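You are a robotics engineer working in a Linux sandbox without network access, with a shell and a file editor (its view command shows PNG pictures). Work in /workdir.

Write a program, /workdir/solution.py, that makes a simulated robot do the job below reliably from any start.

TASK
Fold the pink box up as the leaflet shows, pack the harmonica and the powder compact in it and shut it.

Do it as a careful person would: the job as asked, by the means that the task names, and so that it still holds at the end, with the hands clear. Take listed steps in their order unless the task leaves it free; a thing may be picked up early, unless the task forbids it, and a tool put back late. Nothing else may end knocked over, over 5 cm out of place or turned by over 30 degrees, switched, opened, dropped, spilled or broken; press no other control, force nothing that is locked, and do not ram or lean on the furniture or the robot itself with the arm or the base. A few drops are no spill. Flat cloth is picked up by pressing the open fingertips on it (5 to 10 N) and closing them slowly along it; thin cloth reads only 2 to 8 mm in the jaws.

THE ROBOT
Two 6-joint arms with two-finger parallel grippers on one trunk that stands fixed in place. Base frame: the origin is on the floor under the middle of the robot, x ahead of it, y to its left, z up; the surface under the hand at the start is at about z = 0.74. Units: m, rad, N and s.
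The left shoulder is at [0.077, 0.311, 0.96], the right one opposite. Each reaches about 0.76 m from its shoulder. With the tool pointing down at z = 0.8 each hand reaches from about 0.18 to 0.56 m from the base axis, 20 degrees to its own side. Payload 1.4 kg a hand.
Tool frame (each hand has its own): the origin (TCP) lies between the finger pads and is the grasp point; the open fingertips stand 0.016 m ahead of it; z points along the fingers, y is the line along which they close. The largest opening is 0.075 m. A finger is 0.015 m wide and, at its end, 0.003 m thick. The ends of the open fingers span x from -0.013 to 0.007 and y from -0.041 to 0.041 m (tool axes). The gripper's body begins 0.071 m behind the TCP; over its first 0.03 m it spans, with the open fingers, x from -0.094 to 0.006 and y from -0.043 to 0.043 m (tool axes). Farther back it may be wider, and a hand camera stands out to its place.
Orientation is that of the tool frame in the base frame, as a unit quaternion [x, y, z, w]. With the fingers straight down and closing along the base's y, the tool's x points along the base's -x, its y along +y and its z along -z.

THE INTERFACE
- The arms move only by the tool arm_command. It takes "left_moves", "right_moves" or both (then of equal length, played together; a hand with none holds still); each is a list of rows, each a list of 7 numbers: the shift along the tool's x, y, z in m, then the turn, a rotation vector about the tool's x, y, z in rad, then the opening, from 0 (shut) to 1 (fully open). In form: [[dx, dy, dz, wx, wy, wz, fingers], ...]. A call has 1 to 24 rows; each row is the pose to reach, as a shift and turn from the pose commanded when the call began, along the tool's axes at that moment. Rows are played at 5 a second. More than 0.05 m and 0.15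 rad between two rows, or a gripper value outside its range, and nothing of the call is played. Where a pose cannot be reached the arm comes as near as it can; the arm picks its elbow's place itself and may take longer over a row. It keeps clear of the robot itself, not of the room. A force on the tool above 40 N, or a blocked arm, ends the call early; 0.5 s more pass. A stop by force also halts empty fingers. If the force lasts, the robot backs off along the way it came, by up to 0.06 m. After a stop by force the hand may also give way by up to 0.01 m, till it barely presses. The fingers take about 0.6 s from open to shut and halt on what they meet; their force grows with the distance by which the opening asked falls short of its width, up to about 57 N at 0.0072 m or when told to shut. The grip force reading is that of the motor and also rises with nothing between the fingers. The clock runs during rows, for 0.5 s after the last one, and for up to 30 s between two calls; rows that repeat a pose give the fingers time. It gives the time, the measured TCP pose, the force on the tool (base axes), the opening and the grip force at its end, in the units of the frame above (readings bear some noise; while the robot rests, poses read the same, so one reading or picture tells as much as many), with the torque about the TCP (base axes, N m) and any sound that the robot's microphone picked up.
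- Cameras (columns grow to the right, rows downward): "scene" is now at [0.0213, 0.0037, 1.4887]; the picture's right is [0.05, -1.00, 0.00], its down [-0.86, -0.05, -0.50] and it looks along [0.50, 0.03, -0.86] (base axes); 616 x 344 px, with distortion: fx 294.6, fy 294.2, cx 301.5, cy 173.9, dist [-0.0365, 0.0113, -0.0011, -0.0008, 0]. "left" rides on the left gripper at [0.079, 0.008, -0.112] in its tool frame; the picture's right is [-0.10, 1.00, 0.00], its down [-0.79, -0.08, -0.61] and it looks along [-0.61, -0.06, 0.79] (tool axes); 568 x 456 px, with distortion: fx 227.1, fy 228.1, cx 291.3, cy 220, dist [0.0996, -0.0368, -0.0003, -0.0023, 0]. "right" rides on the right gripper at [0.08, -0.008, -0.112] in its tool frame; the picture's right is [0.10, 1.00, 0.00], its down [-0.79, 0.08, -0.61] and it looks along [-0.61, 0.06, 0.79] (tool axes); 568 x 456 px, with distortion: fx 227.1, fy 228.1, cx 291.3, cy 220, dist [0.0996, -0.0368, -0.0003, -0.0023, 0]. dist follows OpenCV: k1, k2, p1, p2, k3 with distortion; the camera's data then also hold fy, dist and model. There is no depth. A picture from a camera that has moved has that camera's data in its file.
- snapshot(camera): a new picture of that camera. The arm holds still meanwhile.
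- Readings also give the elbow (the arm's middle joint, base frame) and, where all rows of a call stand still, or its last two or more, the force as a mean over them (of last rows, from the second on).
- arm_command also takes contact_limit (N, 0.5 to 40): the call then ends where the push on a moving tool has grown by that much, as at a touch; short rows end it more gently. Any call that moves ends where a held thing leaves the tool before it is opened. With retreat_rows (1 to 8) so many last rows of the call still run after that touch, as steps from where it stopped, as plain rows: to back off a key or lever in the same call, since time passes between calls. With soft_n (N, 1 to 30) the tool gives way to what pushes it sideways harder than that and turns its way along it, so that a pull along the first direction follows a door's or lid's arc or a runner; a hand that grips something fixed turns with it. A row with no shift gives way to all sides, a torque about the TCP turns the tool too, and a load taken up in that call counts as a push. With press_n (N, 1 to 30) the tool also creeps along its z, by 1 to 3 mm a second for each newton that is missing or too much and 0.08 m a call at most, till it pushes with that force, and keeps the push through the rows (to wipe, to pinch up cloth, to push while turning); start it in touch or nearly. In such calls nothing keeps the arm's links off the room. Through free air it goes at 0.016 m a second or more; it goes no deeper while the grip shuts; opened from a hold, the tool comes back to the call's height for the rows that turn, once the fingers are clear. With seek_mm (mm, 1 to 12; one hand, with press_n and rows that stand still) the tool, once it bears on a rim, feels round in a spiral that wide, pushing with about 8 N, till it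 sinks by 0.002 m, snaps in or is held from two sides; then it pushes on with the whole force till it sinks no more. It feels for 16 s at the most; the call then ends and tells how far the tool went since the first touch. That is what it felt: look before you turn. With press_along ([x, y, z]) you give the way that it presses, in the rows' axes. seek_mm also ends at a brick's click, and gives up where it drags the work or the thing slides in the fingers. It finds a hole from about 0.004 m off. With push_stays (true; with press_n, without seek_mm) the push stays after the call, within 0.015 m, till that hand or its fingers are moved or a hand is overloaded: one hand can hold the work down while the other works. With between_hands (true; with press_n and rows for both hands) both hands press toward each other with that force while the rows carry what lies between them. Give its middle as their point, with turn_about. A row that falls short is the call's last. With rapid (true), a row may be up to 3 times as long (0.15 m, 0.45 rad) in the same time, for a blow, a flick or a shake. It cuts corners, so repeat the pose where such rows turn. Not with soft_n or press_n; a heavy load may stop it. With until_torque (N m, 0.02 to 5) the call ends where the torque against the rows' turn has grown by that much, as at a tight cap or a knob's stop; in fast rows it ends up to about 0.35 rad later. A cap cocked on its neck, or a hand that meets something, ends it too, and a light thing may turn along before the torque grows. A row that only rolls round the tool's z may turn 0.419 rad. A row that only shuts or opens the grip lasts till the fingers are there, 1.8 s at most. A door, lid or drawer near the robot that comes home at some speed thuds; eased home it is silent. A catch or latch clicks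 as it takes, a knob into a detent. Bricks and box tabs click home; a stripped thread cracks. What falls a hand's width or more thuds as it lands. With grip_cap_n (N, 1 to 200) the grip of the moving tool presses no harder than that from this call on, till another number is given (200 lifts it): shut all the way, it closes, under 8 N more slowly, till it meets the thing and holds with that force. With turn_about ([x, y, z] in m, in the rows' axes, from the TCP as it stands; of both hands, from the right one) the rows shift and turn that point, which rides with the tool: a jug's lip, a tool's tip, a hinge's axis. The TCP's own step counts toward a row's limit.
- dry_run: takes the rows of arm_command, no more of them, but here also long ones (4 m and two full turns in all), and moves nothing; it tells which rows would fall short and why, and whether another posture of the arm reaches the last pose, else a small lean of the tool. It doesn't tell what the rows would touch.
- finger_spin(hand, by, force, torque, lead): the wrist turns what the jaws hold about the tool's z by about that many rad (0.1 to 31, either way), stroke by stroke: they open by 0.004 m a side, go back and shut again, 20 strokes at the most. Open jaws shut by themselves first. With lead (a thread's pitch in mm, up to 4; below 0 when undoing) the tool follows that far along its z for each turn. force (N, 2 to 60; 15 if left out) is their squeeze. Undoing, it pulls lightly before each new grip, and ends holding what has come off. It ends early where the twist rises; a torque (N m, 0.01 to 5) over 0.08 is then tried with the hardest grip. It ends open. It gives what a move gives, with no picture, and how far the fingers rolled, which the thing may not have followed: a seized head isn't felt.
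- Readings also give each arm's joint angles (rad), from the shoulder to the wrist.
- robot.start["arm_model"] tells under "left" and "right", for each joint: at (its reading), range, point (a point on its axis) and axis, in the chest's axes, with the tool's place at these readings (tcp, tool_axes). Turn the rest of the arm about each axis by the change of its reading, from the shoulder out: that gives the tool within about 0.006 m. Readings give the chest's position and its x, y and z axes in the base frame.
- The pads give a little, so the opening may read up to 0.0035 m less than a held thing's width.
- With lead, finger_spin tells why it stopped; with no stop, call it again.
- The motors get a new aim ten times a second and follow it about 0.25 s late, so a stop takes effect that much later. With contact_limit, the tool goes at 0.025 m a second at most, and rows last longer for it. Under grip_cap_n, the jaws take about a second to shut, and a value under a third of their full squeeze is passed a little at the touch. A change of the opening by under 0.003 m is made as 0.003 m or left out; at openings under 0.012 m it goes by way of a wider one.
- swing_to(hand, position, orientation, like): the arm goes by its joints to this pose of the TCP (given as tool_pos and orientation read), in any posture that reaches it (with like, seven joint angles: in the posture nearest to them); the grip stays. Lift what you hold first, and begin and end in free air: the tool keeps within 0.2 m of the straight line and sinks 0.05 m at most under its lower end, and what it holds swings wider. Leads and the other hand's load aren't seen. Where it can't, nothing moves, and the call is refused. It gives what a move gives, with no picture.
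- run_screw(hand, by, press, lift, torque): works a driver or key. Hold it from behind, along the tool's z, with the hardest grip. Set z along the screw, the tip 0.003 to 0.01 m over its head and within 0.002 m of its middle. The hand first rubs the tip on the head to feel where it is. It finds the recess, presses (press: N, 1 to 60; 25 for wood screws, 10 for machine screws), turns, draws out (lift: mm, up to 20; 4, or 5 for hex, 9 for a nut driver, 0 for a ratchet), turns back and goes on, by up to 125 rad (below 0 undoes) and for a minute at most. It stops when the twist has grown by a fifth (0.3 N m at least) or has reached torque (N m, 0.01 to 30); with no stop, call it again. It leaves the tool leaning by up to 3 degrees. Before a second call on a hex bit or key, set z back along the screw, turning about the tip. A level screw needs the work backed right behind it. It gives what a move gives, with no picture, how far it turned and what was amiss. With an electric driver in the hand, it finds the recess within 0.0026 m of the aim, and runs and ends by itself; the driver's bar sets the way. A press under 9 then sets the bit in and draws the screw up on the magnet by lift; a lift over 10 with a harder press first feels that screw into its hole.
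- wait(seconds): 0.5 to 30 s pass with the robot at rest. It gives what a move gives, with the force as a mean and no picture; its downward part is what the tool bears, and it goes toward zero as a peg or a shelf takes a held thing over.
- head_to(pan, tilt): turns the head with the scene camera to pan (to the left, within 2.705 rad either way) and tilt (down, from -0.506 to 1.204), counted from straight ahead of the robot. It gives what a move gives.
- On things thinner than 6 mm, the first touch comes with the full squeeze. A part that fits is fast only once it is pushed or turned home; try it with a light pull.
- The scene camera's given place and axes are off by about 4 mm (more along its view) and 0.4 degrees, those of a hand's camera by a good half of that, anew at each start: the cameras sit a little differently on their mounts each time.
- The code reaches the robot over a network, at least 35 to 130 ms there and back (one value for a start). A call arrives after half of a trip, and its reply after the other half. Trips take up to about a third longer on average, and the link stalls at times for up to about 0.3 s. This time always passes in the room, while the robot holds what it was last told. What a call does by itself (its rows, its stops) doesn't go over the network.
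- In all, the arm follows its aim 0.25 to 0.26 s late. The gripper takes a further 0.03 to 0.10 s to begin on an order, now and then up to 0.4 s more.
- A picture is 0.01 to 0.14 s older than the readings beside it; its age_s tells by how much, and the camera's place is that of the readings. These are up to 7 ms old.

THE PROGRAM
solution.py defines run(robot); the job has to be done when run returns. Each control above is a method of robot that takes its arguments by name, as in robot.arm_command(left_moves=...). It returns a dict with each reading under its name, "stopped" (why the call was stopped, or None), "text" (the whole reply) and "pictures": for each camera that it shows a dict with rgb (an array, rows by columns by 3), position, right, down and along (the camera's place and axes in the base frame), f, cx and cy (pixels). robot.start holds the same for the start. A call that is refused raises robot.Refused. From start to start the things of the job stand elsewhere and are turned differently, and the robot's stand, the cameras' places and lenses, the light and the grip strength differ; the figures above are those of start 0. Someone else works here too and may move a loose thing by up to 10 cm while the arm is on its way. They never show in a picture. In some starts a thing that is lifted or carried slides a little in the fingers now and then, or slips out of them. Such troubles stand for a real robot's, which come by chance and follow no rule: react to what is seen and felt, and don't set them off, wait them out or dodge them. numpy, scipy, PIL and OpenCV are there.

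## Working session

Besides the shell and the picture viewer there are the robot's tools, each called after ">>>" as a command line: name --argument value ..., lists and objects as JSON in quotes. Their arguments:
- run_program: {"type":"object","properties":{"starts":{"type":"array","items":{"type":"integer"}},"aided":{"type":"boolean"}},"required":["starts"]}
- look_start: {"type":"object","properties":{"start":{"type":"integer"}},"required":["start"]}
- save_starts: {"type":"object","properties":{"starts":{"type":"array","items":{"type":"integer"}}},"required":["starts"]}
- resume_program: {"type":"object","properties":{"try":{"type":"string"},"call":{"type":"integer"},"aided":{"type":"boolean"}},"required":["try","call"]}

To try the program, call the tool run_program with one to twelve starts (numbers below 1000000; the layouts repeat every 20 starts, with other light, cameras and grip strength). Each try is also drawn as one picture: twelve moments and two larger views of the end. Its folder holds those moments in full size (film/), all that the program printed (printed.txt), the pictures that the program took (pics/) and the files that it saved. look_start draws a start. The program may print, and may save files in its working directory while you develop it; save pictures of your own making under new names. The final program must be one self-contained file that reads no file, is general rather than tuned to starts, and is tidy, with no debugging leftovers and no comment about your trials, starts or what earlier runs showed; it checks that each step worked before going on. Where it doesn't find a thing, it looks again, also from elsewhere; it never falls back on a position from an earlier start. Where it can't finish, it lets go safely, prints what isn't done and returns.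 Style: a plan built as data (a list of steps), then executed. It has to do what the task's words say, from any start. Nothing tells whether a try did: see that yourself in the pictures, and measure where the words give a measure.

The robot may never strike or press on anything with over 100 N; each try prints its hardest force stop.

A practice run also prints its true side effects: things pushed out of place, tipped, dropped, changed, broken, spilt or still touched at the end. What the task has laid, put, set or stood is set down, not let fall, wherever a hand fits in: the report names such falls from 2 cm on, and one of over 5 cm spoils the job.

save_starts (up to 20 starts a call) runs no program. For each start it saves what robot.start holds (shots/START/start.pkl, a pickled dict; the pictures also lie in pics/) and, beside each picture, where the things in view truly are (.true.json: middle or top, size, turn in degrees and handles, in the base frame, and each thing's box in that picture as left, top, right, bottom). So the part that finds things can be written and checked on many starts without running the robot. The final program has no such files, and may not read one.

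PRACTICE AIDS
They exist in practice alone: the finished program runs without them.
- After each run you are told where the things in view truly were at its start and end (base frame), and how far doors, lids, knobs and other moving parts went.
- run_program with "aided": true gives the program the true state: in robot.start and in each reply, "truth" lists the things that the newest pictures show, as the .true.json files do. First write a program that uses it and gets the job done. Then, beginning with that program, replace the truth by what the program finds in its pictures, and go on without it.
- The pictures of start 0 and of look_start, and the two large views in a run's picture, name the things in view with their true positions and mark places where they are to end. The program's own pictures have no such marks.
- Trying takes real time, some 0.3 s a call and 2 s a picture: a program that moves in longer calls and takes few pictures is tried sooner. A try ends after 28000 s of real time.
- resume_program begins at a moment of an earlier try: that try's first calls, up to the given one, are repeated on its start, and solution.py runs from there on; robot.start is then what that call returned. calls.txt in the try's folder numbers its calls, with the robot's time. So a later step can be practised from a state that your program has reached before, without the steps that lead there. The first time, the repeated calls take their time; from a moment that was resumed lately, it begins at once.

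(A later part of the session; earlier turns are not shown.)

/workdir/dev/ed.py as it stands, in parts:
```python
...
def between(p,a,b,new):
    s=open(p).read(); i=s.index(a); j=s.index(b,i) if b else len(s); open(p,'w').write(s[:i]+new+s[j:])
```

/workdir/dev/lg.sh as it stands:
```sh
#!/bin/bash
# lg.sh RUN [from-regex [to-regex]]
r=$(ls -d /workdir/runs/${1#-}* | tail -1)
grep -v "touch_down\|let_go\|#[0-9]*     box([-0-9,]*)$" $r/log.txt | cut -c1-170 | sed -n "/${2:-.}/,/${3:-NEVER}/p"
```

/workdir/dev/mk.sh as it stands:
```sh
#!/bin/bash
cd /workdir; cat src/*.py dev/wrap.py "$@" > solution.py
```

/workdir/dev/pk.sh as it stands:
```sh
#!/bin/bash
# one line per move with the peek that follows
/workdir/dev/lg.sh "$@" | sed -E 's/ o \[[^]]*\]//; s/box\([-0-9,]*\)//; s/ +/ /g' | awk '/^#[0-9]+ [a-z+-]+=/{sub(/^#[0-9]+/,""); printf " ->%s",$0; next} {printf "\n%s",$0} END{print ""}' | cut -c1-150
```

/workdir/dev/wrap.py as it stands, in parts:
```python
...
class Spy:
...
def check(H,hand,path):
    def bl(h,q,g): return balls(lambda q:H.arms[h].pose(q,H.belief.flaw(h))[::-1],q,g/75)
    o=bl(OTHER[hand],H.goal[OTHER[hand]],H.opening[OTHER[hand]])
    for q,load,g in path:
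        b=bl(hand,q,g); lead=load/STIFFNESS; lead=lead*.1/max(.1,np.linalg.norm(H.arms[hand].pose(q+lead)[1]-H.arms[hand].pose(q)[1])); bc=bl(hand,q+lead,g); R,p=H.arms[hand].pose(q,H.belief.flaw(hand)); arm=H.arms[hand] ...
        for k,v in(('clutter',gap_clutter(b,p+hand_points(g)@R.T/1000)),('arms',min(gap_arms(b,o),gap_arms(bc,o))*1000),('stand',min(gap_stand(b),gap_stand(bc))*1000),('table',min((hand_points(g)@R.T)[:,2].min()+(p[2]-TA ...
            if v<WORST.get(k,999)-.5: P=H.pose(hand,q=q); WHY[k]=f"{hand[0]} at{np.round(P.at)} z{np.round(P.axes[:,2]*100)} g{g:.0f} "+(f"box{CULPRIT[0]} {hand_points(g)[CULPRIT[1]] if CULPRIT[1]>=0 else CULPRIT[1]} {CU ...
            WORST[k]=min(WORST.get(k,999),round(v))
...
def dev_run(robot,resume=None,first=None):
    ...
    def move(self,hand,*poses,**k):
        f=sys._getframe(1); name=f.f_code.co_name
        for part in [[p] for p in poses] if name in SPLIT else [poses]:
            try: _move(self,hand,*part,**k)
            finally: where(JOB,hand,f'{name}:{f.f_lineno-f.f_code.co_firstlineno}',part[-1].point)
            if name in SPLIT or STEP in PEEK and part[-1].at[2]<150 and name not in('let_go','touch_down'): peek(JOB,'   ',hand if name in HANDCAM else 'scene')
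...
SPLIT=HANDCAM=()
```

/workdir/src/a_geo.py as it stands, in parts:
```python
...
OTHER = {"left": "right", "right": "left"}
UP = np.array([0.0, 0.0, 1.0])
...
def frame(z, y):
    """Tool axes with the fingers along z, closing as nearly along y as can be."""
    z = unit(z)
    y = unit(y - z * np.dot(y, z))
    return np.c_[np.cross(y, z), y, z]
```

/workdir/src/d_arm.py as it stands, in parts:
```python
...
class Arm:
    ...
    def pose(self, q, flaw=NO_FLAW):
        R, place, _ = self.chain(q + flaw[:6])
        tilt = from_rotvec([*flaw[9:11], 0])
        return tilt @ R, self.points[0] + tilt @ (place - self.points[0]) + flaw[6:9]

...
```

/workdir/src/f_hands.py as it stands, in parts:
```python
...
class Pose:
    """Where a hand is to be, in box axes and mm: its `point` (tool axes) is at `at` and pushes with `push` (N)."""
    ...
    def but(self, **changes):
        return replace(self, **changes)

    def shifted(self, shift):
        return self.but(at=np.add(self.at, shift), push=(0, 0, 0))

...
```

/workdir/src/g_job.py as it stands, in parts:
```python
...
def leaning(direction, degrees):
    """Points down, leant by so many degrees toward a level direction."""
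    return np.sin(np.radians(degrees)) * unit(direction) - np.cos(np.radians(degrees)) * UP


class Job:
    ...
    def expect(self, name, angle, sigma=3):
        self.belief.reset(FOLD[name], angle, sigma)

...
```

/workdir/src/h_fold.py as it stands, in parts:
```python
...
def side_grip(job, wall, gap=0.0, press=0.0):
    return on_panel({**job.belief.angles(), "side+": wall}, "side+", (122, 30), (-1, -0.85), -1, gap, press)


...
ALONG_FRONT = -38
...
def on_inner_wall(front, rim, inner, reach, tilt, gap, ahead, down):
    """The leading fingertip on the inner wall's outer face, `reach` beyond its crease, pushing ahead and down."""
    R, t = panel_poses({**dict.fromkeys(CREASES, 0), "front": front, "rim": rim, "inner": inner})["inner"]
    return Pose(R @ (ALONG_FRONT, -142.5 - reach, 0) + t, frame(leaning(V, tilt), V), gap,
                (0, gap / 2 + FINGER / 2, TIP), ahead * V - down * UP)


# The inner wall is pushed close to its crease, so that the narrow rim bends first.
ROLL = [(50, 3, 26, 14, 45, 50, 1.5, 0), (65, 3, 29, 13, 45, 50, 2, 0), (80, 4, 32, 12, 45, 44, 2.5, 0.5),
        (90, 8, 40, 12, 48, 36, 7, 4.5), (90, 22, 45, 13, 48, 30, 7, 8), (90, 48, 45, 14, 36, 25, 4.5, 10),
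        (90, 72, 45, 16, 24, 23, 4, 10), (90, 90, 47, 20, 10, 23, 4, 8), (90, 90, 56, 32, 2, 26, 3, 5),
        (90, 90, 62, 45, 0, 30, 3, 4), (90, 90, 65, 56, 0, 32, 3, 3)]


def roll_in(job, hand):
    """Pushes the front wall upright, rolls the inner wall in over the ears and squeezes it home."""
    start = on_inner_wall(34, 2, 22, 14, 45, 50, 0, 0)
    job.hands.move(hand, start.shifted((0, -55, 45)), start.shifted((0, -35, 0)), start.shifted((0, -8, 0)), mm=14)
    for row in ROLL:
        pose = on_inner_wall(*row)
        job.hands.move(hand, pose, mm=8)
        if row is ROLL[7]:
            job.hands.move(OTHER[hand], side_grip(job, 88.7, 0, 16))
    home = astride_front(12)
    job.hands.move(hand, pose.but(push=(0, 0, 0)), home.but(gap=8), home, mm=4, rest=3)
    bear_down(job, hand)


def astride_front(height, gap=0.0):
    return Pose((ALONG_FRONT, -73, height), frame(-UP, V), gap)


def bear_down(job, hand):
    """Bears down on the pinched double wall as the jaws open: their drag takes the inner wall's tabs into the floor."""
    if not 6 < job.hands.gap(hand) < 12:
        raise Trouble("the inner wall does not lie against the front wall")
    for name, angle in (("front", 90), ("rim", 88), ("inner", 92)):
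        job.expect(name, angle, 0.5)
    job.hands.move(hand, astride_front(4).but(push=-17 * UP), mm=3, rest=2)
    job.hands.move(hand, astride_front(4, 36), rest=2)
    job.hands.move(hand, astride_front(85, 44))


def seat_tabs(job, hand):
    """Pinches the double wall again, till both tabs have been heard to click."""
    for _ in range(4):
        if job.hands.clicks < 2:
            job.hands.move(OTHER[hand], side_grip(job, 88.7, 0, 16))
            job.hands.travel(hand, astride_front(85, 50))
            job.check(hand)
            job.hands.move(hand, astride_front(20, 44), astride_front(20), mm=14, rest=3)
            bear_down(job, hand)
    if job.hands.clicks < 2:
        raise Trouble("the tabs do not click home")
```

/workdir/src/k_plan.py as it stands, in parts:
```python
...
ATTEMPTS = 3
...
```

View /workdir/v/a.png

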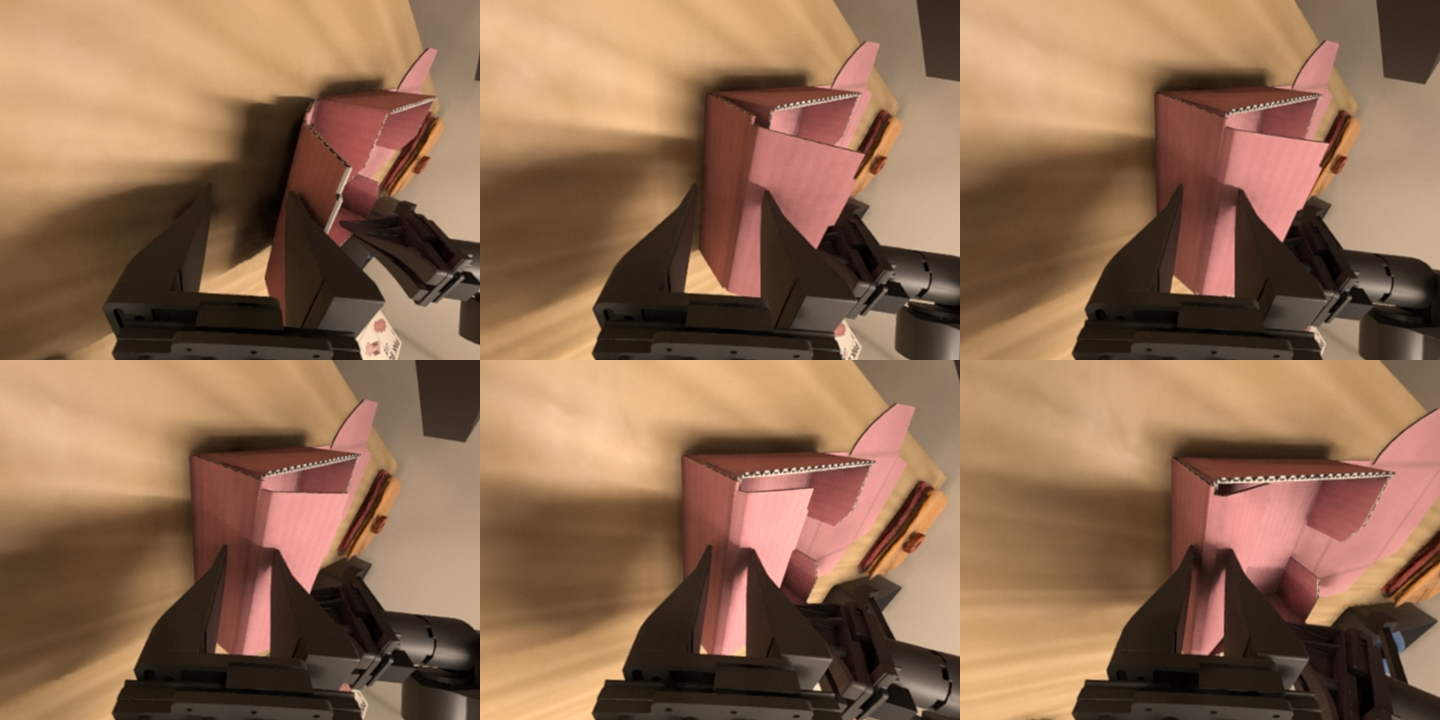

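```bash
cd /workdir; cat dev/ed.py; python3 - <<'E'
import re
p='src/h_fold.py'; s=open(p).read()
a=s.index('# The inner wall is pushed close to its crease'); 
new='''# The inner wall is pushed close to its crease, so that the narrow rim bends first.
UPRIGHT = [(50, 3, 26, 16, 45, 50, 1.5, 0), (65, 3, 29, 15, 45, 50, 2, 0), (80, 4, 32, 15, 45, 44, 2.5, 0.5)]
ROLL_OVER = [(90, 8, 40, 15, 48, 36, 6, 4), (90, 22, 45, 15, 48, 30, 6.5, 7.5), (90, 48, 45, 16, 36, 25, 4.5, 9),
             (90, 72, 45, 18, 24, 23, 3, 9), (90, 90, 47, 23, 10, 23, 2, 7)]
ROLL_DOWN = [(90, 90, 56, 32, 2, 26, 2, 5), (90, 90, 62, 45, 0, 30, 2, 4), (90, 90, 65, 54, 0, 32, 2, 2)]


def roll_in(job, hand):
    """Pushes the front wall upright, rolls the inner wall in over the ears and squeezes it home."""
    def push(rows):
        for row in rows:
            job.hands.move(hand, on_inner_wall(*row), mm=8)

    start = on_inner_wall(34, 2, 22, 16, 45, 50, 0, 0)
    job.hands.move(hand, start.shifted((0, -55, 45)), start.shifted((0, -35, 0)), start.shifted((0, -8, 0)), mm=14)
    push(UPRIGHT)
    for name, angle, sigma in zip(("front", "rim", "inner"), UPRIGHT[-1], (8, 2, 6)):
        job.expect(name, angle, sigma)
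    job.check(hand)
    push(ROLL_OVER)
    job.hands.move(OTHER[hand], side_grip(job, 88.7, 0, 16))
    push(ROLL_DOWN)
    job.hands.move(hand, astride_front(14, 18), mm=4)
    bear_down(job, hand)


def astride_front(height, gap=0.0, press=0.0):
    return Pose((ALONG_FRONT, -73, height), frame(leaning(-V, 3), V), gap, push=-press * UP)


def bear_down(job, hand):
    """Pinches the double wall lightly and strokes it downward, which takes the inner wall's tabs into the floor."""
    H=job.hands
    H.move(hand,astride_front(14),rest=6,grip_cap_n=10)
    H.move(hand,astride_front(10,0,8),mm=3,rest=1)
    H.move(hand,astride_front(8,0,13),mm=3,rest=1)
    H.move(hand,astride_front(6,0,17),mm=3,rest=1)
    H.move(hand,astride_front(6,0,21),mm=3,rest=1)
    H.move(hand,astride_front(8,0,0),rest=1)
    H.move(hand,astride_front(8,30),rest=2,grip_cap_n=200)


'''
b=s.index('def seat_tabs')
open(p,'w').write(s[:a]+new+s[b:])
E
cat > dev/x1.py <<'E'
LAST=13; ATTEMPTS=1; HANDCAM=SPLIT=('bear_down','push')
def withdraw(job): pass
def run(robot): dev_run(robot,('083_start24',254) if robot.start['clock']>400 else ('083_start20',205))
E
dev/mk.sh dev/x1.py
```

```text
import os; os.chdir('/workdir')
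def sub(p,old,new,n=1):
    s=open(p).read(); assert old in s,(p,old[:60]); open(p,'w').write(s.replace(old,new) if n==0 else s.replace(old,new,n))
def between(p,a,b,new):
    s=open(p).read(); i=s.index(a); j=s.index(b,i) if b else len(s); open(p,'w').write(s[:i]+new+s[j:])
```

>>> resume_program --try "083_start24" --call 254 --aided true

```text
start 24: the program ran to its end; ended at 474 s after 44 calls; force stops 1, the hardest at 40 N; side effects: parcel box front is still touched; parcel box inner is still touched; parcel box right side is still touched; picture: runs/089_start24/film.png
truly, at the start (base frame, m): pink box middle [0.399, 0.114, 0.741], turned 19.0 degrees; harmonica middle [0.577, 0.249, 0.749], turned 132.0 degrees; pink box inside top [0.398, 0.116, 0.743], turned 19.0 degrees; powder compact middle [0.606, -0.133, 0.748], turned -73.0 degrees; cedar block middle [0.295, -0.385, 0.779], turned -73.0 degrees; brush middle [0.37, -0.385, 0.784], turned -88.0 degrees; folded grey shorts middle [0.336, -0.382, 0.763], turned -89.0 degrees; folded black shorts middle [0.323, -0.392, 0.747], turned -91.0 degrees; pink box back wall middle [0.364, 0.214, 0.741], turned to -0.0 degrees (shut 90.0, open 0.0); pink box left back ear middle [0.26, 0.174, 0.741], turned to 0.0 degrees (shut 90.0, open 0.0); pink box lid middle [0.331, 0.31, 0.741], turned to 0.0 degrees (shut 90.0, open 0.0); pink box left lid wing middle [0.236, 0.28, 0.741], turned to 0.0 degrees (shut 90.0, open 0.0); pink box right back ear middle [0.47, 0.247, 0.741], turned to 0.0 degrees (shut 90.0, open 0.0); pink box left side middle [0.294, 0.077, 0.741], turned to -0.0 degrees (shut 90.0, open 0.0); pink box right lid wing middle [0.423, 0.346, 0.741], turned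 to 0.0 degrees (shut 90.0, open 0.0); pink box lid flap middle [0.299, 0.401, 0.741], turned to 0.0 degrees (shut 90.0, open 0.0)
truly, at the end (base frame, m): pink box middle [0.349, 0.059, 0.742], turned 13.0 degrees; pink box inside top [0.349, 0.06, 0.743], turned 13.0 degrees; powder compact middle [0.606, -0.133, 0.748], turned -73.0 degrees; pink box left front ear middle [0.314, -0.025, 0.772], turned to 89.7 degrees (shut 90.0, open 0.0); pink box front wall middle [0.366, -0.016, 0.772], turned to 90.0 degrees (shut 90.0, open 0.0); pink box right side middle [0.429, 0.076, 0.771], turned to 90.4 degrees (shut 90.0, open 0.0); pink box inner wall middle [0.365, -0.01, 0.774], turned to 109.6 degrees (shut 90.0, open 0.0); pink box right back ear middle [0.384, 0.141, 0.771], turned to 90.4 degrees (shut 90.0, open 0.0); pink box wall top middle [0.365, -0.013, 0.802], turned to 70.4 degrees (shut 90.0, open 0.0); pink box left side middle [0.269, 0.041, 0.772], turned to 88.3 degrees (shut 90.0, open 0.0); pink box right front ear middle [0.416, -0.002, 0.771], turned to 89.6 degrees (shut 90.0, open 0.0); pink box back wall middle [0.326, 0.162, 0.742], turned to 0.1 degrees (shut 90.0, open 0.0); pink box left back ear middle [0.282, 0.119, 0.772], turned to 90.0 degrees (shut 90.0, open 0.0); pink box right lid wing middle [0.4, 0.286, 0.742], turned to 0.2 degrees (shut 90.0, open 0.0); pink box lid middle [0.304, 0.261, 0.742], turned to -0.0 degrees (shut 90.0, open 0.0); pink box left lid wing middle [0.206, 0.242, 0.742], turned to 0.2 degrees (shut 90.0, open 0.0)
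truly, parts that move: pink box back wall turns from 90 (shut) to 0 (open) degrees: -0 at the start, -0 to 0.3 on the way, 0.1 at the end; pink box left back ear turns from 90 (shut) to 0 (open) degrees: 0 at the start, 0 to 90.2 on the way, 90 at the end; pink box lid turns from 90 (shut) to 0 (open) degrees: 0 at the start, -0.1 to 0 on the way, -0 at the end; pink box left lid wing turns from 90 (shut) to 0 (open) degrees: 0 at the start, 0 to 0.2 on the way, 0.2 at the end; pink box right back ear turns from 90 (shut) to 0 (open) degrees: 0 at the start, 0 to 90.6 on the way, 90.4 at the end; pink box left side turns from 90 (shut) to 0 (open) degrees: -0 at the start, -0 to 89.2 on the way, 88.3 at the end; pink box right lid wing turns from 90 (shut) to 0 (open) degrees: 0 at the start, 0 to 0.2 on the way, 0.2 at the end; pink box lid flap turns from 90 (shut) to 0 (open) degrees: 0 at the start, 0 to 0 on the way, 0 at the end
#297 Trouble while trying to roll the inner wall in: the right arm was stopped: stopped in row 2 (right hand): the force on the tool passed its limit at 40 N (the readings are from after the stop); the commanded pose is now the measured one
#297 GAVE UP 13
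```

>>> resume_program --try "083_start20" --call 205 --aided true

```text
start 20: the program ran to its end; ended at 397 s after 41 calls; force stops 0; side effects: parcel box right side is still touched; picture: runs/090_start20/film.png
truly, at the start (base frame, m): pink box middle [0.389, -0.023, 0.741], turned 36.0 degrees; harmonica middle [0.61, 0.224, 0.749], turned -73.0 degrees; pink box inside top [0.388, -0.022, 0.743], turned 36.0 degrees; powder compact middle [0.628, -0.155, 0.748], turned -79.0 degrees; pink box left front ear middle [0.36, -0.171, 0.741], turned to -0.0 degrees (shut 90.0, open 0.0); pink box left side middle [0.299, -0.089, 0.741], turned to 0.0 degrees (shut 90.0, open 0.0); cedar ring middle [0.385, 0.505, 0.79], turned -81.0 degrees; folded orange t-shirt middle [0.386, 0.51, 0.771], turned -89.0 degrees; folded red t-shirt middle [0.385, 0.502, 0.75], turned -91.0 degrees; pink box left back ear middle [0.239, -0.006, 0.741], turned to 0.0 degrees (shut 90.0, open 0.0); pink box front wall middle [0.452, -0.109, 0.741], turned to -0.0 degrees (shut 90.0, open 0.0); pink box wall top middle [0.471, -0.135, 0.741], turned to -0.0 degrees (shut 90.0, open 0.0); pink box inner wall middle [0.49, -0.162, 0.741], turned to -0.0 degrees (shut 90.0, open 0.0); pink box back wall middle [0.327, 0.063, 0.741], turned to -0.0 degrees (shut 90.0, open 0.0); cedar block middle [0.345, -0.435, 0.779], turned -73.0 degrees; folded grey shorts middle [0.386, -0.432, 0.763], turned -89.0 degrees
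truly, at the end (base frame, m): pink box middle [0.363, 0.024, 0.741], turned 19.0 degrees; harmonica middle [0.61, 0.224, 0.749], turned -73.0 degrees; pink box inside top [0.362, 0.026, 0.743], turned 19.0 degrees; powder compact middle [0.628, -0.155, 0.748], turned -79.0 degrees; pink box left front ear middle [0.336, -0.062, 0.772], turned to 89.6 degrees (shut 90.0, open 0.0); pink box front wall middle [0.387, -0.049, 0.771], turned to 89.7 degrees (shut 90.0, open 0.0); pink box inner wall middle [0.385, -0.042, 0.773], turned to 102.9 degrees (shut 90.0, open 0.0); pink box right side middle [0.44, 0.05, 0.771], turned to 89.7 degrees (shut 90.0, open 0.0); pink box right back ear middle [0.389, 0.11, 0.771], turned to 91.0 degrees (shut 90.0, open 0.0); pink box wall top middle [0.386, -0.046, 0.801], turned to 76.2 degrees (shut 90.0, open 0.0); pink box left side middle [0.285, -0.002, 0.771], turned to 88.7 degrees (shut 90.0, open 0.0); pink box right front ear middle [0.436, -0.029, 0.771], turned to 89.6 degrees (shut 90.0, open 0.0); pink box back wall middle [0.329, 0.125, 0.742], turned to 0.1 degrees (shut 90.0, open 0.0); pink box left back ear middle [0.289, 0.076, 0.772], turned to 91.0 degrees (shut 90.0, open 0.0); pink box right lid wing middle [0.389, 0.256, 0.742], turned to 0.3 degrees (shut 90.0, open 0.0); pink box lid middle [0.296, 0.22, 0.742], turned to -0.1 degrees (shut 90.0, open 0.0)
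truly, parts that move: pink box left front ear turns from 90 (shut) to 0 (open) degrees: -0 at the start, -0 to 97.6 on the way, 89.6 at the end; pink box left side turns from 90 (shut) to 0 (open) degrees: 0 at the start, 0 to 88.9 on the way, 88.7 at the end; pink box left back ear turns from 90 (shut) to 0 (open) degrees: 0 at the start, 0 to 91.1 on the way, 91 at the end; pink box front wall turns from 90 (shut) to 0 (open) degrees: -0 at the start, -0 to 90.8 on the way, 89.7 at the end; pink box wall top turns from 90 (shut) to 0 (open) degrees: -0 at the start, -0.2 to 77.7 on the way, 76.2 at the end; pink box inner wall turns from 90 (shut) to 0 (open) degrees: -0 at the start, -0 to 111.9 on the way, 102.9 at the end; pink box back wall turns from 90 (shut) to 0 (open) degrees: -0 at the start, -0 to 0.1 on the way, 0.1 at the end; pink box right side turns from 90 (shut) to 0 (open) degrees: 90.2 at the start, 89.7 to 90.4 on the way, 89.7 at the end
#245 reached the end 245
```

```bash
cd /workdir; dev/pk.sh 089; dev/pk.sh 090
```

```text
== 13 roll the inner wall in @254 t=439.2
#255 roll_in:7 r at [ -39 -149 49] off [-1 0 -2] F [ 3 -2 -2] gap 50.0 g0
#256 push:2 r at [ -38 -122 69] off [0 1 1] F [ 3 -2 -1] gap 50.0 g0 -> inner=33 rim=3 front=45 fe+=87
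#258 push:2 r at [ -38 -103 77] off [0 1 1] F [ 0 -2 -1] gap 50.0 g0 -> front=60
#260 push:2 r at [-38 -80 81] off [0 2 1] F [ 4 -3 -1] gap 43.9 g0 -> rim=5 inner=36 fe-=88 front=76 fe+=89
#262 r(64, 101) err[-1.7 0.1 -0.6]
#263 push:2 r at [-37 -65 78] off [ 1 0 -1] F [-1 -4 3] gap 37.4 g0 -> rim=10 fe-=90 inner=44 front=90
#265 push:2 r at [-37 -62 72] off [ 1 -1 -2] F [ 1 -5 8] gap 29.9 g1 -> rim=20 inner=59
 #267 STOP stopped in row 2 (right hand): the held thing left the tool; the commanded pose is now the measured one
 #268 swing_to right [ 0. -0. 2.]
#270 push:2 r at [-37 -56 66] off [ 1 -1 0] F [-2 -4 7] gap 24.8 g3 -> rim=34 inner=64
 #272 STOP stopped in row 2 (right hand): the held thing left the tool; the commanded pose is now the measured one
 #273 swing_to right [0. 0. 1.]
#275 push:2 r at [-37 -56 60] off [ 1 -3 4] F [-3 -4 12] gap 21.2 g3 -> rim=50 fe-=92 inner=70
#277 push:2 r at [-37 -55 46] off [ 1 -2 1] F [-2 -3 8] gap 21.2 g2 -> rim=79 s-=88
#279 roll_in:13 l at [82 27 38] off [ 0 -3 -4] F [ 2 -6 10] gap 2.2 g57
#280 push:2 r at [-37 -50 36] off [1 0 1] F [-4 -4 5] gap 24.5 g2 -> fe-=90 rim=86 inner=66
#282 push:2 r at [-37 -46 21] off [ 1 1 -1] F [-3 -4 4] gap 28.4 g1 -> inner=67 rim=89
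#284 push:2 r at [-37 -43 16] off [1 2 4] F [-3 -3 4] gap 31.7 g2 -> inner=65
 #286 STOP stopped in row 3 (right hand): the held thing left the tool; the commanded pose is now the measured one
 #287 swing_to right [1. 0. 2.]
#289 roll_in:15 r at [-37 -67 18] off [1 6 4] F [-4 -1 2] gap 18.0 g1
#290 bear_down:3 r at [-38 -69 18] off [0 4 4] F [-3 -2 3] gap 15.1 g6 -> inner=101 rim=72
#292 bear_down:4 r at [-37 -68 17] off [1 5 7] F [-1 -1 10] gap 15.1 g6
#294 bear_down:5 r at [-37 -69 10] off [1 4 2] F [-2 -1 12] gap 15.5 g8
 #296 STOP stopped in row 2 (right hand): the force on the tool passed its limit at 40 N (the readings are from after the stop); the commanded pose is
 #297 swing_to right [-0. -1. -0.]
#297 bear_down:6 r at [-38 -69 7] off [0 0 0] F [-4 -3 1] gap 9.7 g2
PRINT Trouble while trying to roll the inner wall in: the right arm was stopped: stopped in row 2 (right hand): the force on the tool passed its limit
PRINT GAVE UP 13
#298 final inner=110 rim=70

== 13 roll the inner wall in @205 t=364.1
#206 roll_in:7 r at [ -40 -149 49] off [-2 0 -2] F [ 1 -1 -1] gap 50.1 g0
#207 push:2 r at [ -39 -123 67] off [-1 1 -1] F [ 4 -2 -2] gap 50.0 g0 -> front=56 fe+=88
#209 push:2 r at [ -39 -102 75] off [-1 2 -1] F [ 3 -3 -2] gap 50.0 g0 -> front=72
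#211 push:2 r at [-39 -81 78] off [-1 1 -3] F [ 4 -3 -2] gap 43.8 g0 -> fe-=90 front=89 fe+=90
#213 r(86, 121) err[ 2.2 0.8 -0.4] inner=23/32 s-=86/90
#214 push:2 r at [-39 -71 74] off [-1 -6 -5] F [ 0 -7 6] gap 35.6 g0 -> rim=11 fe-=91 front=90 inner=35
#216 push:2 r at [-39 -68 71] off [-1 -7 -3] F [ 3 -10 9] gap 30.5 g0 -> rim=24 fe-=98 inner=40 fe+=99
#218 push:2 r at [-39 -58 64] off [-1 -2 -2] F [ 1 -4 7] gap 24.8 g2 -> rim=59 fe-=96
#220 push:2 r at [-39 -58 53] off [-1 -5 -3] F [-2 -3 6] gap 23.5 g3 -> fe-=89 rim=64 inner=70 front=88 s-=88 fe+=90
#222 push:2 r at [-39 -55 43] off [-1 -2 -2] F [ 2 -2 7] gap 23.4 g2 -> fe-=91 rim=72 inner=75 front=90
#224 roll_in:13 l at [83 29 38] off [ 0 -1 -4] F [-3 -4 10] gap 2.0 g57
#225 push:2 r at [-39 -52 34] off [-1 -1 -1] F [-6 -4 7] gap 27.4 g1 -> fe-=90 inner=76
#227 push:2 r at [-39 -47 23] off [-1 0 1] F [-3 -2 5] gap 30.2 g2 -> rim=76
#229 push:2 r at [-38 -45 18] off [0 0 6] F [ 0 -2 6] gap 30.2 g2 -> rim=78
#231 roll_in:15 r at [-39 -70 17] off [-1 3 3] F [ 0 -3 3] gap 17.6 g17
#232 bear_down:3 r at [-38 -74 17] off [ 0 -1 3] F [-3 -3 3] gap 9.2 g14 -> inner=112 rim=68
#234 bear_down:4 r at [-39 -73 16] off [-1 0 6] F [-1 -2 12] gap 9.2 g14
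#236 bear_down:5 r at [-39 -73 15] off [-1 0 7] F [ 2 0 18] gap 9.2 g13
#238 bear_down:6 r at [-39 -73 9] off [-1 0 3] F [ 0 -1 19] gap 9.7 g12 -> inner=106 rim=75
#240 bear_down:7 r at [-40 -73 2] off [-2 0 -4] F [ 2 0 21] gap 9.7 g12 -> inner=103 rim=78
#242 bear_down:8 r at [-39 -74 5] off [-1 -1 -3] F [ 6 1 -3] gap 9.5 g12
#244 bear_down:9 r at [-39 -79 6] off [-1 -6 -2] F [ 0 -2 1] gap 30.2 g0
== end @245 t=396.3
PRINT reached the end 245
#246 final 
```

```bash
cd /workdir; python3 - <<'E'
exec(open('dev/ed.py').read())
between('src/h_fold.py','    job.hands.move(hand, astride_front(14, 18), mm=4)','def seat_tabs','''    job.hands.move(hand, astride_front(16, 12), astride_front(16), mm=4, rest=2)
    bear_down(job, hand)


def astride_front(height, gap=0.0):
    return Pose((ALONG_FRONT, -73, height), frame(-UP, V), gap)


def bear_down(job, hand):
    """Pinches the double wall lightly and strokes it downward, which takes the inner wall's tabs into the floor."""
    H=job.hands
    here=H.pose(hand)
    H.move(hand,here,rest=1)
    H.move(hand,here.but(gap=10.3),rest=3)
    H.move(hand,here.but(gap=10.3).shifted(-6*UP),mm=2,rest=1)
    H.move(hand,here.but(gap=30).shifted(-6*UP),rest=2)


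''')
E
sed -i "s/HANDCAM=SPLIT=.*/HANDCAM=SPLIT=('bear_down',)/" dev/x1.py; dev/mk.sh dev/x1.py
```

```text
(no output)
```

>>> resume_program --try "083_start24" --call 254 --aided true

```text
start 24: the program ran to its end; ended at 468 s after 27 calls; force stops 0; side effects: parcel box inner is still touched; parcel box right side is still touched; picture: runs/091_start24/film.png
truly, at the start (base frame, m): pink box middle [0.399, 0.114, 0.741], turned 19.0 degrees; harmonica middle [0.577, 0.249, 0.749], turned 132.0 degrees; pink box inside top [0.398, 0.116, 0.743], turned 19.0 degrees; powder compact middle [0.606, -0.133, 0.748], turned -73.0 degrees; cedar block middle [0.295, -0.385, 0.779], turned -73.0 degrees; brush middle [0.37, -0.385, 0.784], turned -88.0 degrees; folded grey shorts middle [0.336, -0.382, 0.763], turned -89.0 degrees; folded black shorts middle [0.323, -0.392, 0.747], turned -91.0 degrees; pink box back wall middle [0.364, 0.214, 0.741], turned to -0.0 degrees (shut 90.0, open 0.0); pink box left back ear middle [0.26, 0.174, 0.741], turned to 0.0 degrees (shut 90.0, open 0.0); pink box lid middle [0.331, 0.31, 0.741], turned to 0.0 degrees (shut 90.0, open 0.0); pink box left lid wing middle [0.236, 0.28, 0.741], turned to 0.0 degrees (shut 90.0, open 0.0); pink box right back ear middle [0.47, 0.247, 0.741], turned to 0.0 degrees (shut 90.0, open 0.0); pink box left side middle [0.294, 0.077, 0.741], turned to -0.0 degrees (shut 90.0, open 0.0); pink box right lid wing middle [0.423, 0.346, 0.741], turned to 0.0 degrees (shut 90.0, open 0.0); pink box lid flap middle [0.299, 0.401, 0.741], turned to 0.0 degrees (shut 90.0, open 0.0)
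truly, at the end (base frame, m): pink box middle [0.349, 0.057, 0.741], turned 13.0 degrees; pink box inside top [0.349, 0.059, 0.743], turned 13.0 degrees; powder compact middle [0.606, -0.133, 0.748], turned -73.0 degrees; pink box left front ear middle [0.314, -0.026, 0.772], turned to 89.5 degrees (shut 90.0, open 0.0); pink box front wall middle [0.367, -0.018, 0.771], turned to 88.9 degrees (shut 90.0, open 0.0); pink box inner wall middle [0.364, -0.004, 0.776], turned to 99.4 degrees (shut 90.0, open 0.0); pink box right side middle [0.428, 0.076, 0.771], turned to 90.2 degrees (shut 90.0, open 0.0); pink box wall top middle [0.366, -0.015, 0.802], turned to 64.8 degrees (shut 90.0, open 0.0); pink box right back ear middle [0.383, 0.14, 0.771], turned to 90.5 degrees (shut 90.0, open 0.0); pink box left side middle [0.269, 0.038, 0.771], turned to 88.3 degrees (shut 90.0, open 0.0); pink box right front ear middle [0.417, -0.002, 0.771], turned to 89.6 degrees (shut 90.0, open 0.0); pink box back wall middle [0.325, 0.161, 0.741], turned to 0.1 degrees (shut 90.0, open 0.0); pink box left back ear middle [0.281, 0.116, 0.772], turned to 90.0 degrees (shut 90.0, open 0.0); pink box right lid wing middle [0.398, 0.285, 0.742], turned to 0.2 degrees (shut 90.0, open 0.0); pink box lid middle [0.302, 0.259, 0.742], turned to -0.1 degrees (shut 90.0, open 0.0); pink box left lid wing middle [0.204, 0.24, 0.742], turned to 0.2 degrees (shut 90.0, open 0.0)
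truly, parts that move: pink box back wall turns from 90 (shut) to 0 (open) degrees: -0 at the start, -0 to 0.1 on the way, 0.1 at the end; pink box left back ear turns from 90 (shut) to 0 (open) degrees: 0 at the start, 0 to 90.2 on the way, 90 at the end; pink box lid turns from 90 (shut) to 0 (open) degrees: 0 at the start, -0.1 to 0 on the way, -0.1 at the end; pink box left lid wing turns from 90 (shut) to 0 (open) degrees: 0 at the start, 0 to 0.2 on the way, 0.2 at the end; pink box right back ear turns from 90 (shut) to 0 (open) degrees: 0 at the start, 0 to 90.6 on the way, 90.5 at the end; pink box left side turns from 90 (shut) to 0 (open) degrees: -0 at the start, -0 to 88.9 on the way, 88.3 at the end; pink box right lid wing turns from 90 (shut) to 0 (open) degrees: 0 at the start, 0 to 0.2 on the way, 0.2 at the end; pink box lid flap turns from 90 (shut) to 0 (open) degrees: 0 at the start, 0 to 0 on the way, 0 at the end
#280 reached the end 280
```

>>> resume_program --try "083_start20" --call 205 --aided true

```text
start 20: the program ran to its end; ended at 392 s after 27 calls; force stops 0; side effects: parcel box right side is still touched; picture: runs/092_start20/film.png
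truly, at the start (base frame, m): pink box middle [0.389, -0.023, 0.741], turned 36.0 degrees; harmonica middle [0.61, 0.224, 0.749], turned -73.0 degrees; pink box inside top [0.388, -0.022, 0.743], turned 36.0 degrees; powder compact middle [0.628, -0.155, 0.748], turned -79.0 degrees; pink box left front ear middle [0.36, -0.171, 0.741], turned to -0.0 degrees (shut 90.0, open 0.0); pink box left side middle [0.299, -0.089, 0.741], turned to 0.0 degrees (shut 90.0, open 0.0); cedar ring middle [0.385, 0.505, 0.79], turned -81.0 degrees; folded orange t-shirt middle [0.386, 0.51, 0.771], turned -89.0 degrees; folded red t-shirt middle [0.385, 0.502, 0.75], turned -91.0 degrees; pink box left back ear middle [0.239, -0.006, 0.741], turned to 0.0 degrees (shut 90.0, open 0.0); pink box front wall middle [0.452, -0.109, 0.741], turned to -0.0 degrees (shut 90.0, open 0.0); pink box wall top middle [0.471, -0.135, 0.741], turned to -0.0 degrees (shut 90.0, open 0.0); pink box inner wall middle [0.49, -0.162, 0.741], turned to -0.0 degrees (shut 90.0, open 0.0); pink box back wall middle [0.327, 0.063, 0.741], turned to -0.0 degrees (shut 90.0, open 0.0); cedar block middle [0.345, -0.435, 0.779], turned -73.0 degrees; folded grey shorts middle [0.386, -0.432, 0.763], turned -89.0 degrees
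truly, at the end (base frame, m): pink box middle [0.361, 0.023, 0.741], turned 19.0 degrees; harmonica middle [0.61, 0.224, 0.749], turned -73.0 degrees; pink box inside top [0.361, 0.025, 0.743], turned 19.0 degrees; powder compact middle [0.628, -0.155, 0.748], turned -79.0 degrees; pink box left front ear middle [0.335, -0.063, 0.772], turned to 89.6 degrees (shut 90.0, open 0.0); pink box front wall middle [0.386, -0.049, 0.771], turned to 89.9 degrees (shut 90.0, open 0.0); pink box inner wall middle [0.384, -0.043, 0.774], turned to 109.2 degrees (shut 90.0, open 0.0); pink box right side middle [0.439, 0.05, 0.771], turned to 89.4 degrees (shut 90.0, open 0.0); pink box wall top middle [0.385, -0.046, 0.802], turned to 69.4 degrees (shut 90.0, open 0.0); pink box right back ear middle [0.387, 0.109, 0.771], turned to 90.9 degrees (shut 90.0, open 0.0); pink box left side middle [0.283, -0.004, 0.771], turned to 88.4 degrees (shut 90.0, open 0.0); pink box right front ear middle [0.435, -0.029, 0.771], turned to 89.6 degrees (shut 90.0, open 0.0); pink box back wall middle [0.326, 0.124, 0.742], turned to 0.2 degrees (shut 90.0, open 0.0); pink box left back ear middle [0.287, 0.075, 0.772], turned to 90.9 degrees (shut 90.0, open 0.0); pink box right lid wing middle [0.386, 0.255, 0.742], turned to 0.3 degrees (shut 90.0, open 0.0); pink box lid middle [0.293, 0.219, 0.742], turned to -0.2 degrees (shut 90.0, open 0.0)
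truly, parts that move: pink box left front ear turns from 90 (shut) to 0 (open) degrees: -0 at the start, -0 to 96.3 on the way, 89.6 at the end; pink box left side turns from 90 (shut) to 0 (open) degrees: 0 at the start, 0 to 90.1 on the way, 88.4 at the end; pink box left back ear turns from 90 (shut) to 0 (open) degrees: 0 at the start, 0 to 91.1 on the way, 90.9 at the end; pink box front wall turns from 90 (shut) to 0 (open) degrees: -0 at the start, -0 to 90.7 on the way, 89.9 at the end; pink box wall top turns from 90 (shut) to 0 (open) degrees: -0 at the start, -0.2 to 97.6 on the way, 69.4 at the end; pink box inner wall turns from 90 (shut) to 0 (open) degrees: -0 at the start, -0 to 109.3 on the way, 109.2 at the end; pink box back wall turns from 90 (shut) to 0 (open) degrees: -0 at the start, -0 to 0.2 on the way, 0.2 at the end; pink box right side turns from 90 (shut) to 0 (open) degrees: 90.2 at the start, 89.2 to 90.7 on the way, 89.4 at the end
#231 reached the end 231
```

```bash
cd /workdir; dev/pk.sh 091 | tail -12; dev/pk.sh 092 | tail -12
```

```text
#268 roll_in:13 l at [83 27 38] off [ 1 -3 -4] F [ 3 -7 9] gap 2.2 g57
#269 push:2 r at [-38 -50 36] off [0 0 1] F [-4 -5 6] gap 24.8 g2
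#270 push:2 r at [-37 -46 21] off [ 1 1 -1] F [-6 -3 5] gap 29.5 g3
#271 push:2 r at [-38 -43 17] off [0 2 5] F [-1 -2 6] gap 30.6 g1
#272 roll_in:15 r at [-36 -73 18] off [2 0 2] F [ 2 2 -1] gap 8.6 g37
#273 bear_down:4 r at [-36 -72 18] off [0 1 1] F [ 3 2 -1] gap 8.6 g37 -> fe-=90 front=90 inner=109 rim=71 s-=88
#275 bear_down:5 r at [-36 -71 19] off [0 1 1] F [ 1 2 -1] gap 10.4 g4 -> rim=69
#277 bear_down:6 r at [-36 -72 18] off [0 1 6] F [-3 0 5] gap 10.4 g5
#279 bear_down:7 r at [-36 -69 18] off [0 3 7] F [0 0 1] gap 30.2 g0 -> inner=99 rim=65
== end @280 t=468.0
PRINT reached the end 280
#281 final 
#219 roll_in:13 l at [82 29 37] off [-1 -1 -5] F [-2 -5 10] gap 2.0 g57
#220 push:2 r at [-40 -51 38] off [-2 -1 3] F [-4 -4 7] gap 25.8 g2
#221 push:2 r at [-39 -47 27] off [-1 0 6] F [-2 -3 6] gap 29.0 g2
#222 push:2 r at [-38 -44 20] off [0 1 7] F [ 2 -2 6] gap 32.3 g2
#223 roll_in:15 r at [-39 -74 22] off [-1 -1 6] F [0 0 1] gap 8.4 g56
#224 bear_down:4 r at [-39 -74 22] off [-1 0 0] F [ 0 0 -2] gap 8.4 g56 -> inner=109 rim=71 s-=88
#226 bear_down:5 r at [-39 -74 22] off [-1 0 0] F [ 0 -1 -1] gap 10.4 g0 -> rim=69
#228 bear_down:6 r at [-39 -74 17] off [-1 0 2] F [-1 0 3] gap 10.5 g0
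#230 bear_down:7 r at [-40 -74 16] off [-1 0 0] F [-1 0 2] gap 30.5 g0
== end @231 t=391.9
PRINT reached the end 231
#232 final 
```

```bash
cd /workdir; python3 - <<'E'
exec(open('dev/ed.py').read())
between('src/h_fold.py','    job.hands.move(hand, astride_front(16, 12), astride_front(16), mm=4, rest=2)','def seat_tabs','''    bear_down(job, hand)


def astride_front(height, gap=0.0, press=0.0):
    return Pose((ALONG_FRONT, -73, height), frame(-UP, V), gap, push=-press * UP)


def bear_down(job, hand):
    """Pinches the double wall lightly and strokes it downward, which takes the inner wall's tabs into the floor."""
    H=job.hands
    H.move(hand, astride_front(24, 14), mm=4)
    H.move(hand, astride_front(24, 7.8), rest=3)
    H.move(hand, astride_front(20, 7.8, 8), mm=2, rest=1)
    H.move(hand, astride_front(14, 7.8, 13), mm=2, rest=1)
    H.move(hand, astride_front(10, 7.8, 17), mm=2, rest=1)
    H.move(hand, astride_front(6, 7.8, 21), mm=2, rest=1)
    H.move(hand, astride_front(8, 7.8), rest=1)
    H.move(hand, astride_front(8, 30), rest=2)


''')
E
dev/mk.sh dev/x1.py
```

```text
(no output)
```

>>> resume_program --try "083_start24" --call 254 --aided true

```text
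start 24: the program ran to its end; ended at 470 s after 31 calls; force stops 0; side effects: parcel box inner is still touched; parcel box right side is still touched; picture: runs/093_start24/film.png
truly, at the start (base frame, m): pink box middle [0.399, 0.114, 0.741], turned 19.0 degrees; harmonica middle [0.577, 0.249, 0.749], turned 132.0 degrees; pink box inside top [0.398, 0.116, 0.743], turned 19.0 degrees; powder compact middle [0.606, -0.133, 0.748], turned -73.0 degrees; cedar block middle [0.295, -0.385, 0.779], turned -73.0 degrees; brush middle [0.37, -0.385, 0.784], turned -88.0 degrees; folded grey shorts middle [0.336, -0.382, 0.763], turned -89.0 degrees; folded black shorts middle [0.323, -0.392, 0.747], turned -91.0 degrees; pink box back wall middle [0.364, 0.214, 0.741], turned to -0.0 degrees (shut 90.0, open 0.0); pink box left back ear middle [0.26, 0.174, 0.741], turned to 0.0 degrees (shut 90.0, open 0.0); pink box lid middle [0.331, 0.31, 0.741], turned to 0.0 degrees (shut 90.0, open 0.0); pink box left lid wing middle [0.236, 0.28, 0.741], turned to 0.0 degrees (shut 90.0, open 0.0); pink box right back ear middle [0.47, 0.247, 0.741], turned to 0.0 degrees (shut 90.0, open 0.0); pink box left side middle [0.294, 0.077, 0.741], turned to -0.0 degrees (shut 90.0, open 0.0); pink box right lid wing middle [0.423, 0.346, 0.741], turned to 0.0 degrees (shut 90.0, open 0.0); pink box lid flap middle [0.299, 0.401, 0.741], turned to 0.0 degrees (shut 90.0, open 0.0)
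truly, at the end (base frame, m): pink box middle [0.35, 0.056, 0.741], turned 13.0 degrees; pink box inside top [0.35, 0.058, 0.743], turned 13.0 degrees; powder compact middle [0.606, -0.133, 0.748], turned -73.0 degrees; pink box left front ear middle [0.315, -0.028, 0.772], turned to 89.6 degrees (shut 90.0, open 0.0); pink box right side middle [0.429, 0.075, 0.771], turned to 90.2 degrees (shut 90.0, open 0.0); pink box front wall middle [0.368, -0.019, 0.771], turned to 89.7 degrees (shut 90.0, open 0.0); pink box inner wall middle [0.365, -0.007, 0.776], turned to 115.7 degrees (shut 90.0, open 0.0); pink box right back ear middle [0.384, 0.139, 0.771], turned to 90.6 degrees (shut 90.0, open 0.0); pink box wall top middle [0.367, -0.016, 0.803], turned to 52.1 degrees (shut 90.0, open 0.0); pink box left side middle [0.27, 0.037, 0.771], turned to 87.9 degrees (shut 90.0, open 0.0); pink box right front ear middle [0.418, -0.003, 0.771], turned to 89.6 degrees (shut 90.0, open 0.0); pink box back wall middle [0.325, 0.159, 0.742], turned to 0.1 degrees (shut 90.0, open 0.0); pink box left back ear middle [0.281, 0.115, 0.772], turned to 90.1 degrees (shut 90.0, open 0.0); pink box right lid wing middle [0.398, 0.284, 0.742], turned to 0.2 degrees (shut 90.0, open 0.0); pink box lid middle [0.302, 0.258, 0.742], turned to -0.1 degrees (shut 90.0, open 0.0); pink box left lid wing middle [0.205, 0.238, 0.742], turned to 0.2 degrees (shut 90.0, open 0.0)
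truly, parts that move: pink box back wall turns from 90 (shut) to 0 (open) degrees: -0 at the start, -0 to 0.5 on the way, 0.1 at the end; pink box left back ear turns from 90 (shut) to 0 (open) degrees: 0 at the start, 0 to 90.2 on the way, 90.1 at the end; pink box lid turns from 90 (shut) to 0 (open) degrees: 0 at the start, -0.1 to 0 on the way, -0.1 at the end; pink box left lid wing turns from 90 (shut) to 0 (open) degrees: 0 at the start, 0 to 0.2 on the way, 0.2 at the end; pink box right back ear turns from 90 (shut) to 0 (open) degrees: 0 at the start, 0 to 90.6 on the way, 90.6 at the end; pink box left side turns from 90 (shut) to 0 (open) degrees: -0 at the start, -0 to 87.9 on the way, 87.9 at the end; pink box right lid wing turns from 90 (shut) to 0 (open) degrees: 0 at the start, 0 to 0.2 on the way, 0.2 at the end; pink box lid flap turns from 90 (shut) to 0 (open) degrees: 0 at the start, 0 to 0 on the way, 0 at the end
#284 reached the end 284
```

>>> resume_program --try "083_start20" --call 205 --aided true

```text
start 20: the program ran to its end; ended at 399 s after 34 calls; force stops 0; side effects: parcel box right side is still touched; picture: runs/094_start20/film.png
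truly, at the start (base frame, m): pink box middle [0.389, -0.023, 0.741], turned 36.0 degrees; harmonica middle [0.61, 0.224, 0.749], turned -73.0 degrees; pink box inside top [0.388, -0.022, 0.743], turned 36.0 degrees; powder compact middle [0.628, -0.155, 0.748], turned -79.0 degrees; pink box left front ear middle [0.36, -0.171, 0.741], turned to -0.0 degrees (shut 90.0, open 0.0); pink box left side middle [0.299, -0.089, 0.741], turned to 0.0 degrees (shut 90.0, open 0.0); cedar ring middle [0.385, 0.505, 0.79], turned -81.0 degrees; folded orange t-shirt middle [0.386, 0.51, 0.771], turned -89.0 degrees; folded red t-shirt middle [0.385, 0.502, 0.75], turned -91.0 degrees; pink box left back ear middle [0.239, -0.006, 0.741], turned to 0.0 degrees (shut 90.0, open 0.0); pink box front wall middle [0.452, -0.109, 0.741], turned to -0.0 degrees (shut 90.0, open 0.0); pink box wall top middle [0.471, -0.135, 0.741], turned to -0.0 degrees (shut 90.0, open 0.0); pink box inner wall middle [0.49, -0.162, 0.741], turned to -0.0 degrees (shut 90.0, open 0.0); pink box back wall middle [0.327, 0.063, 0.741], turned to -0.0 degrees (shut 90.0, open 0.0); cedar block middle [0.345, -0.435, 0.779], turned -73.0 degrees; folded grey shorts middle [0.386, -0.432, 0.763], turned -89.0 degrees
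truly, at the end (base frame, m): pink box middle [0.362, 0.024, 0.741], turned 19.0 degrees; harmonica middle [0.61, 0.224, 0.749], turned -73.0 degrees; pink box inside top [0.361, 0.026, 0.743], turned 19.0 degrees; powder compact middle [0.628, -0.155, 0.748], turned -79.0 degrees; pink box left front ear middle [0.336, -0.062, 0.772], turned to 89.6 degrees (shut 90.0, open 0.0); pink box inner wall middle [0.384, -0.042, 0.773], turned to 99.5 degrees (shut 90.0, open 0.0); pink box front wall middle [0.387, -0.049, 0.771], turned to 89.6 degrees (shut 90.0, open 0.0); pink box right side middle [0.439, 0.05, 0.771], turned to 89.5 degrees (shut 90.0, open 0.0); pink box wall top middle [0.386, -0.045, 0.801], turned to 79.7 degrees (shut 90.0, open 0.0); pink box right back ear middle [0.388, 0.11, 0.771], turned to 90.9 degrees (shut 90.0, open 0.0); pink box left side middle [0.284, -0.002, 0.771], turned to 88.7 degrees (shut 90.0, open 0.0); pink box right front ear middle [0.435, -0.029, 0.771], turned to 89.6 degrees (shut 90.0, open 0.0); pink box back wall middle [0.328, 0.125, 0.741], turned to 0.1 degrees (shut 90.0, open 0.0); pink box left back ear middle [0.289, 0.076, 0.772], turned to 90.9 degrees (shut 90.0, open 0.0); pink box right lid wing middle [0.388, 0.256, 0.742], turned to 0.3 degrees (shut 90.0, open 0.0); pink box lid middle [0.295, 0.22, 0.742], turned to -0.1 degrees (shut 90.0, open 0.0)
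truly, parts that move: pink box left front ear turns from 90 (shut) to 0 (open) degrees: -0 at the start, -0 to 98 on the way, 89.6 at the end; pink box left side turns from 90 (shut) to 0 (open) degrees: 0 at the start, 0 to 90 on the way, 88.7 at the end; pink box left back ear turns from 90 (shut) to 0 (open) degrees: 0 at the start, 0 to 91.1 on the way, 90.9 at the end; pink box front wall turns from 90 (shut) to 0 (open) degrees: -0 at the start, -0 to 90.8 on the way, 89.6 at the end; pink box wall top turns from 90 (shut) to 0 (open) degrees: -0 at the start, -0.2 to 96.9 on the way, 79.7 at the end; pink box inner wall turns from 90 (shut) to 0 (open) degrees: -0 at the start, -0 to 101.1 on the way, 99.5 at the end; pink box back wall turns from 90 (shut) to 0 (open) degrees: -0 at the start, -0 to 0.5 on the way, 0.1 at the end; pink box right side turns from 90 (shut) to 0 (open) degrees: 90.2 at the start, 89.5 to 90.4 on the way, 89.5 at the end
#238 reached the end 238
```

```bash
cd /workdir; dev/pk.sh 093 | tail -13; dev/pk.sh 094 | tail -13
```

```text
#268 push:2 r at [-37 -44 15] off [1 1 3] F [ 0 -1 5] gap 30.6 g1
#269 bear_down:3 r at [-37 -72 19] off [ 1 1 -5] F [ 7 5 -5] gap 14.0 g7 -> fe-=90 front=90 inner=123 rim=49
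#271 bear_down:4 r at [-37 -74 18] off [ 1 -1 -6] F [ 3 2 -1] gap 9.4 g8
#272 box(350,56,13,tilt1) inner=121 rim=59 s-=88
#273 bear_down:5 r at [-36 -74 15] off [ 2 -1 -5] F [-2 0 6] gap 9.0 g7
#275 bear_down:6 r at [-37 -75 10] off [ 1 -2 -4] F [ 0 0 11] gap 9.0 g7 -> rim=60
#277 bear_down:7 r at [-36 -75 4] off [ 2 -2 -6] F [-2 -1 16] gap 9.0 g7
#279 bear_down:8 r at [-36 -75 3] off [ 2 -2 -3] F [ 0 2 21] gap 9.0 g7
#281 bear_down:9 r at [-37 -73 6] off [ 1 0 -2] F [ 0 1 -3] gap 9.0 g7
#283 bear_down:10 r at [-37 -73 7] off [ 1 0 -1] F [3 2 0] gap 30.2 g1 -> inner=116 rim=52
== end @284 t=470.0
PRINT reached the end 284
#285 final 
 #221 swing_to right [ 0. -0. 0.]
 #221 STOP stopped (right hand): the held thing left the tool; the commanded pose is now the measured one
#223 bear_down:3 r at [-39 -76 22] off [-1 -3 -2] F [ 4 1 -3] gap 14.0 g0 -> front=90 inner=101 rim=78 s-=89
#225 bear_down:4 r at [-39 -74 21] off [-1 -1 -3] F [0 0 0] gap 8.7 g36
#227 bear_down:5 r at [-39 -74 19] off [-1 -1 -1] F [-1 -1 9] gap 8.7 g36
#229 bear_down:6 r at [-39 -74 18] off [-1 -1 4] F [-1 0 18] gap 8.7 g36
#231 bear_down:7 r at [-39 -73 17] off [-1 0 7] F [ 3 1 22] gap 8.7 g36
#233 bear_down:8 r at [-39 -74 16] off [-1 -1 10] F [-2 -1 27] gap 8.7 g36
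#235 bear_down:9 r at [-38 -74 20] off [ 0 -1 12] F [-1 0 4] gap 8.7 g36
#237 bear_down:10 r at [-38 -74 21] off [ 0 -1 13] F [0 0 0] gap 29.7 g0
== end @238 t=398.3
PRINT reached the end 238
#239 final 
```

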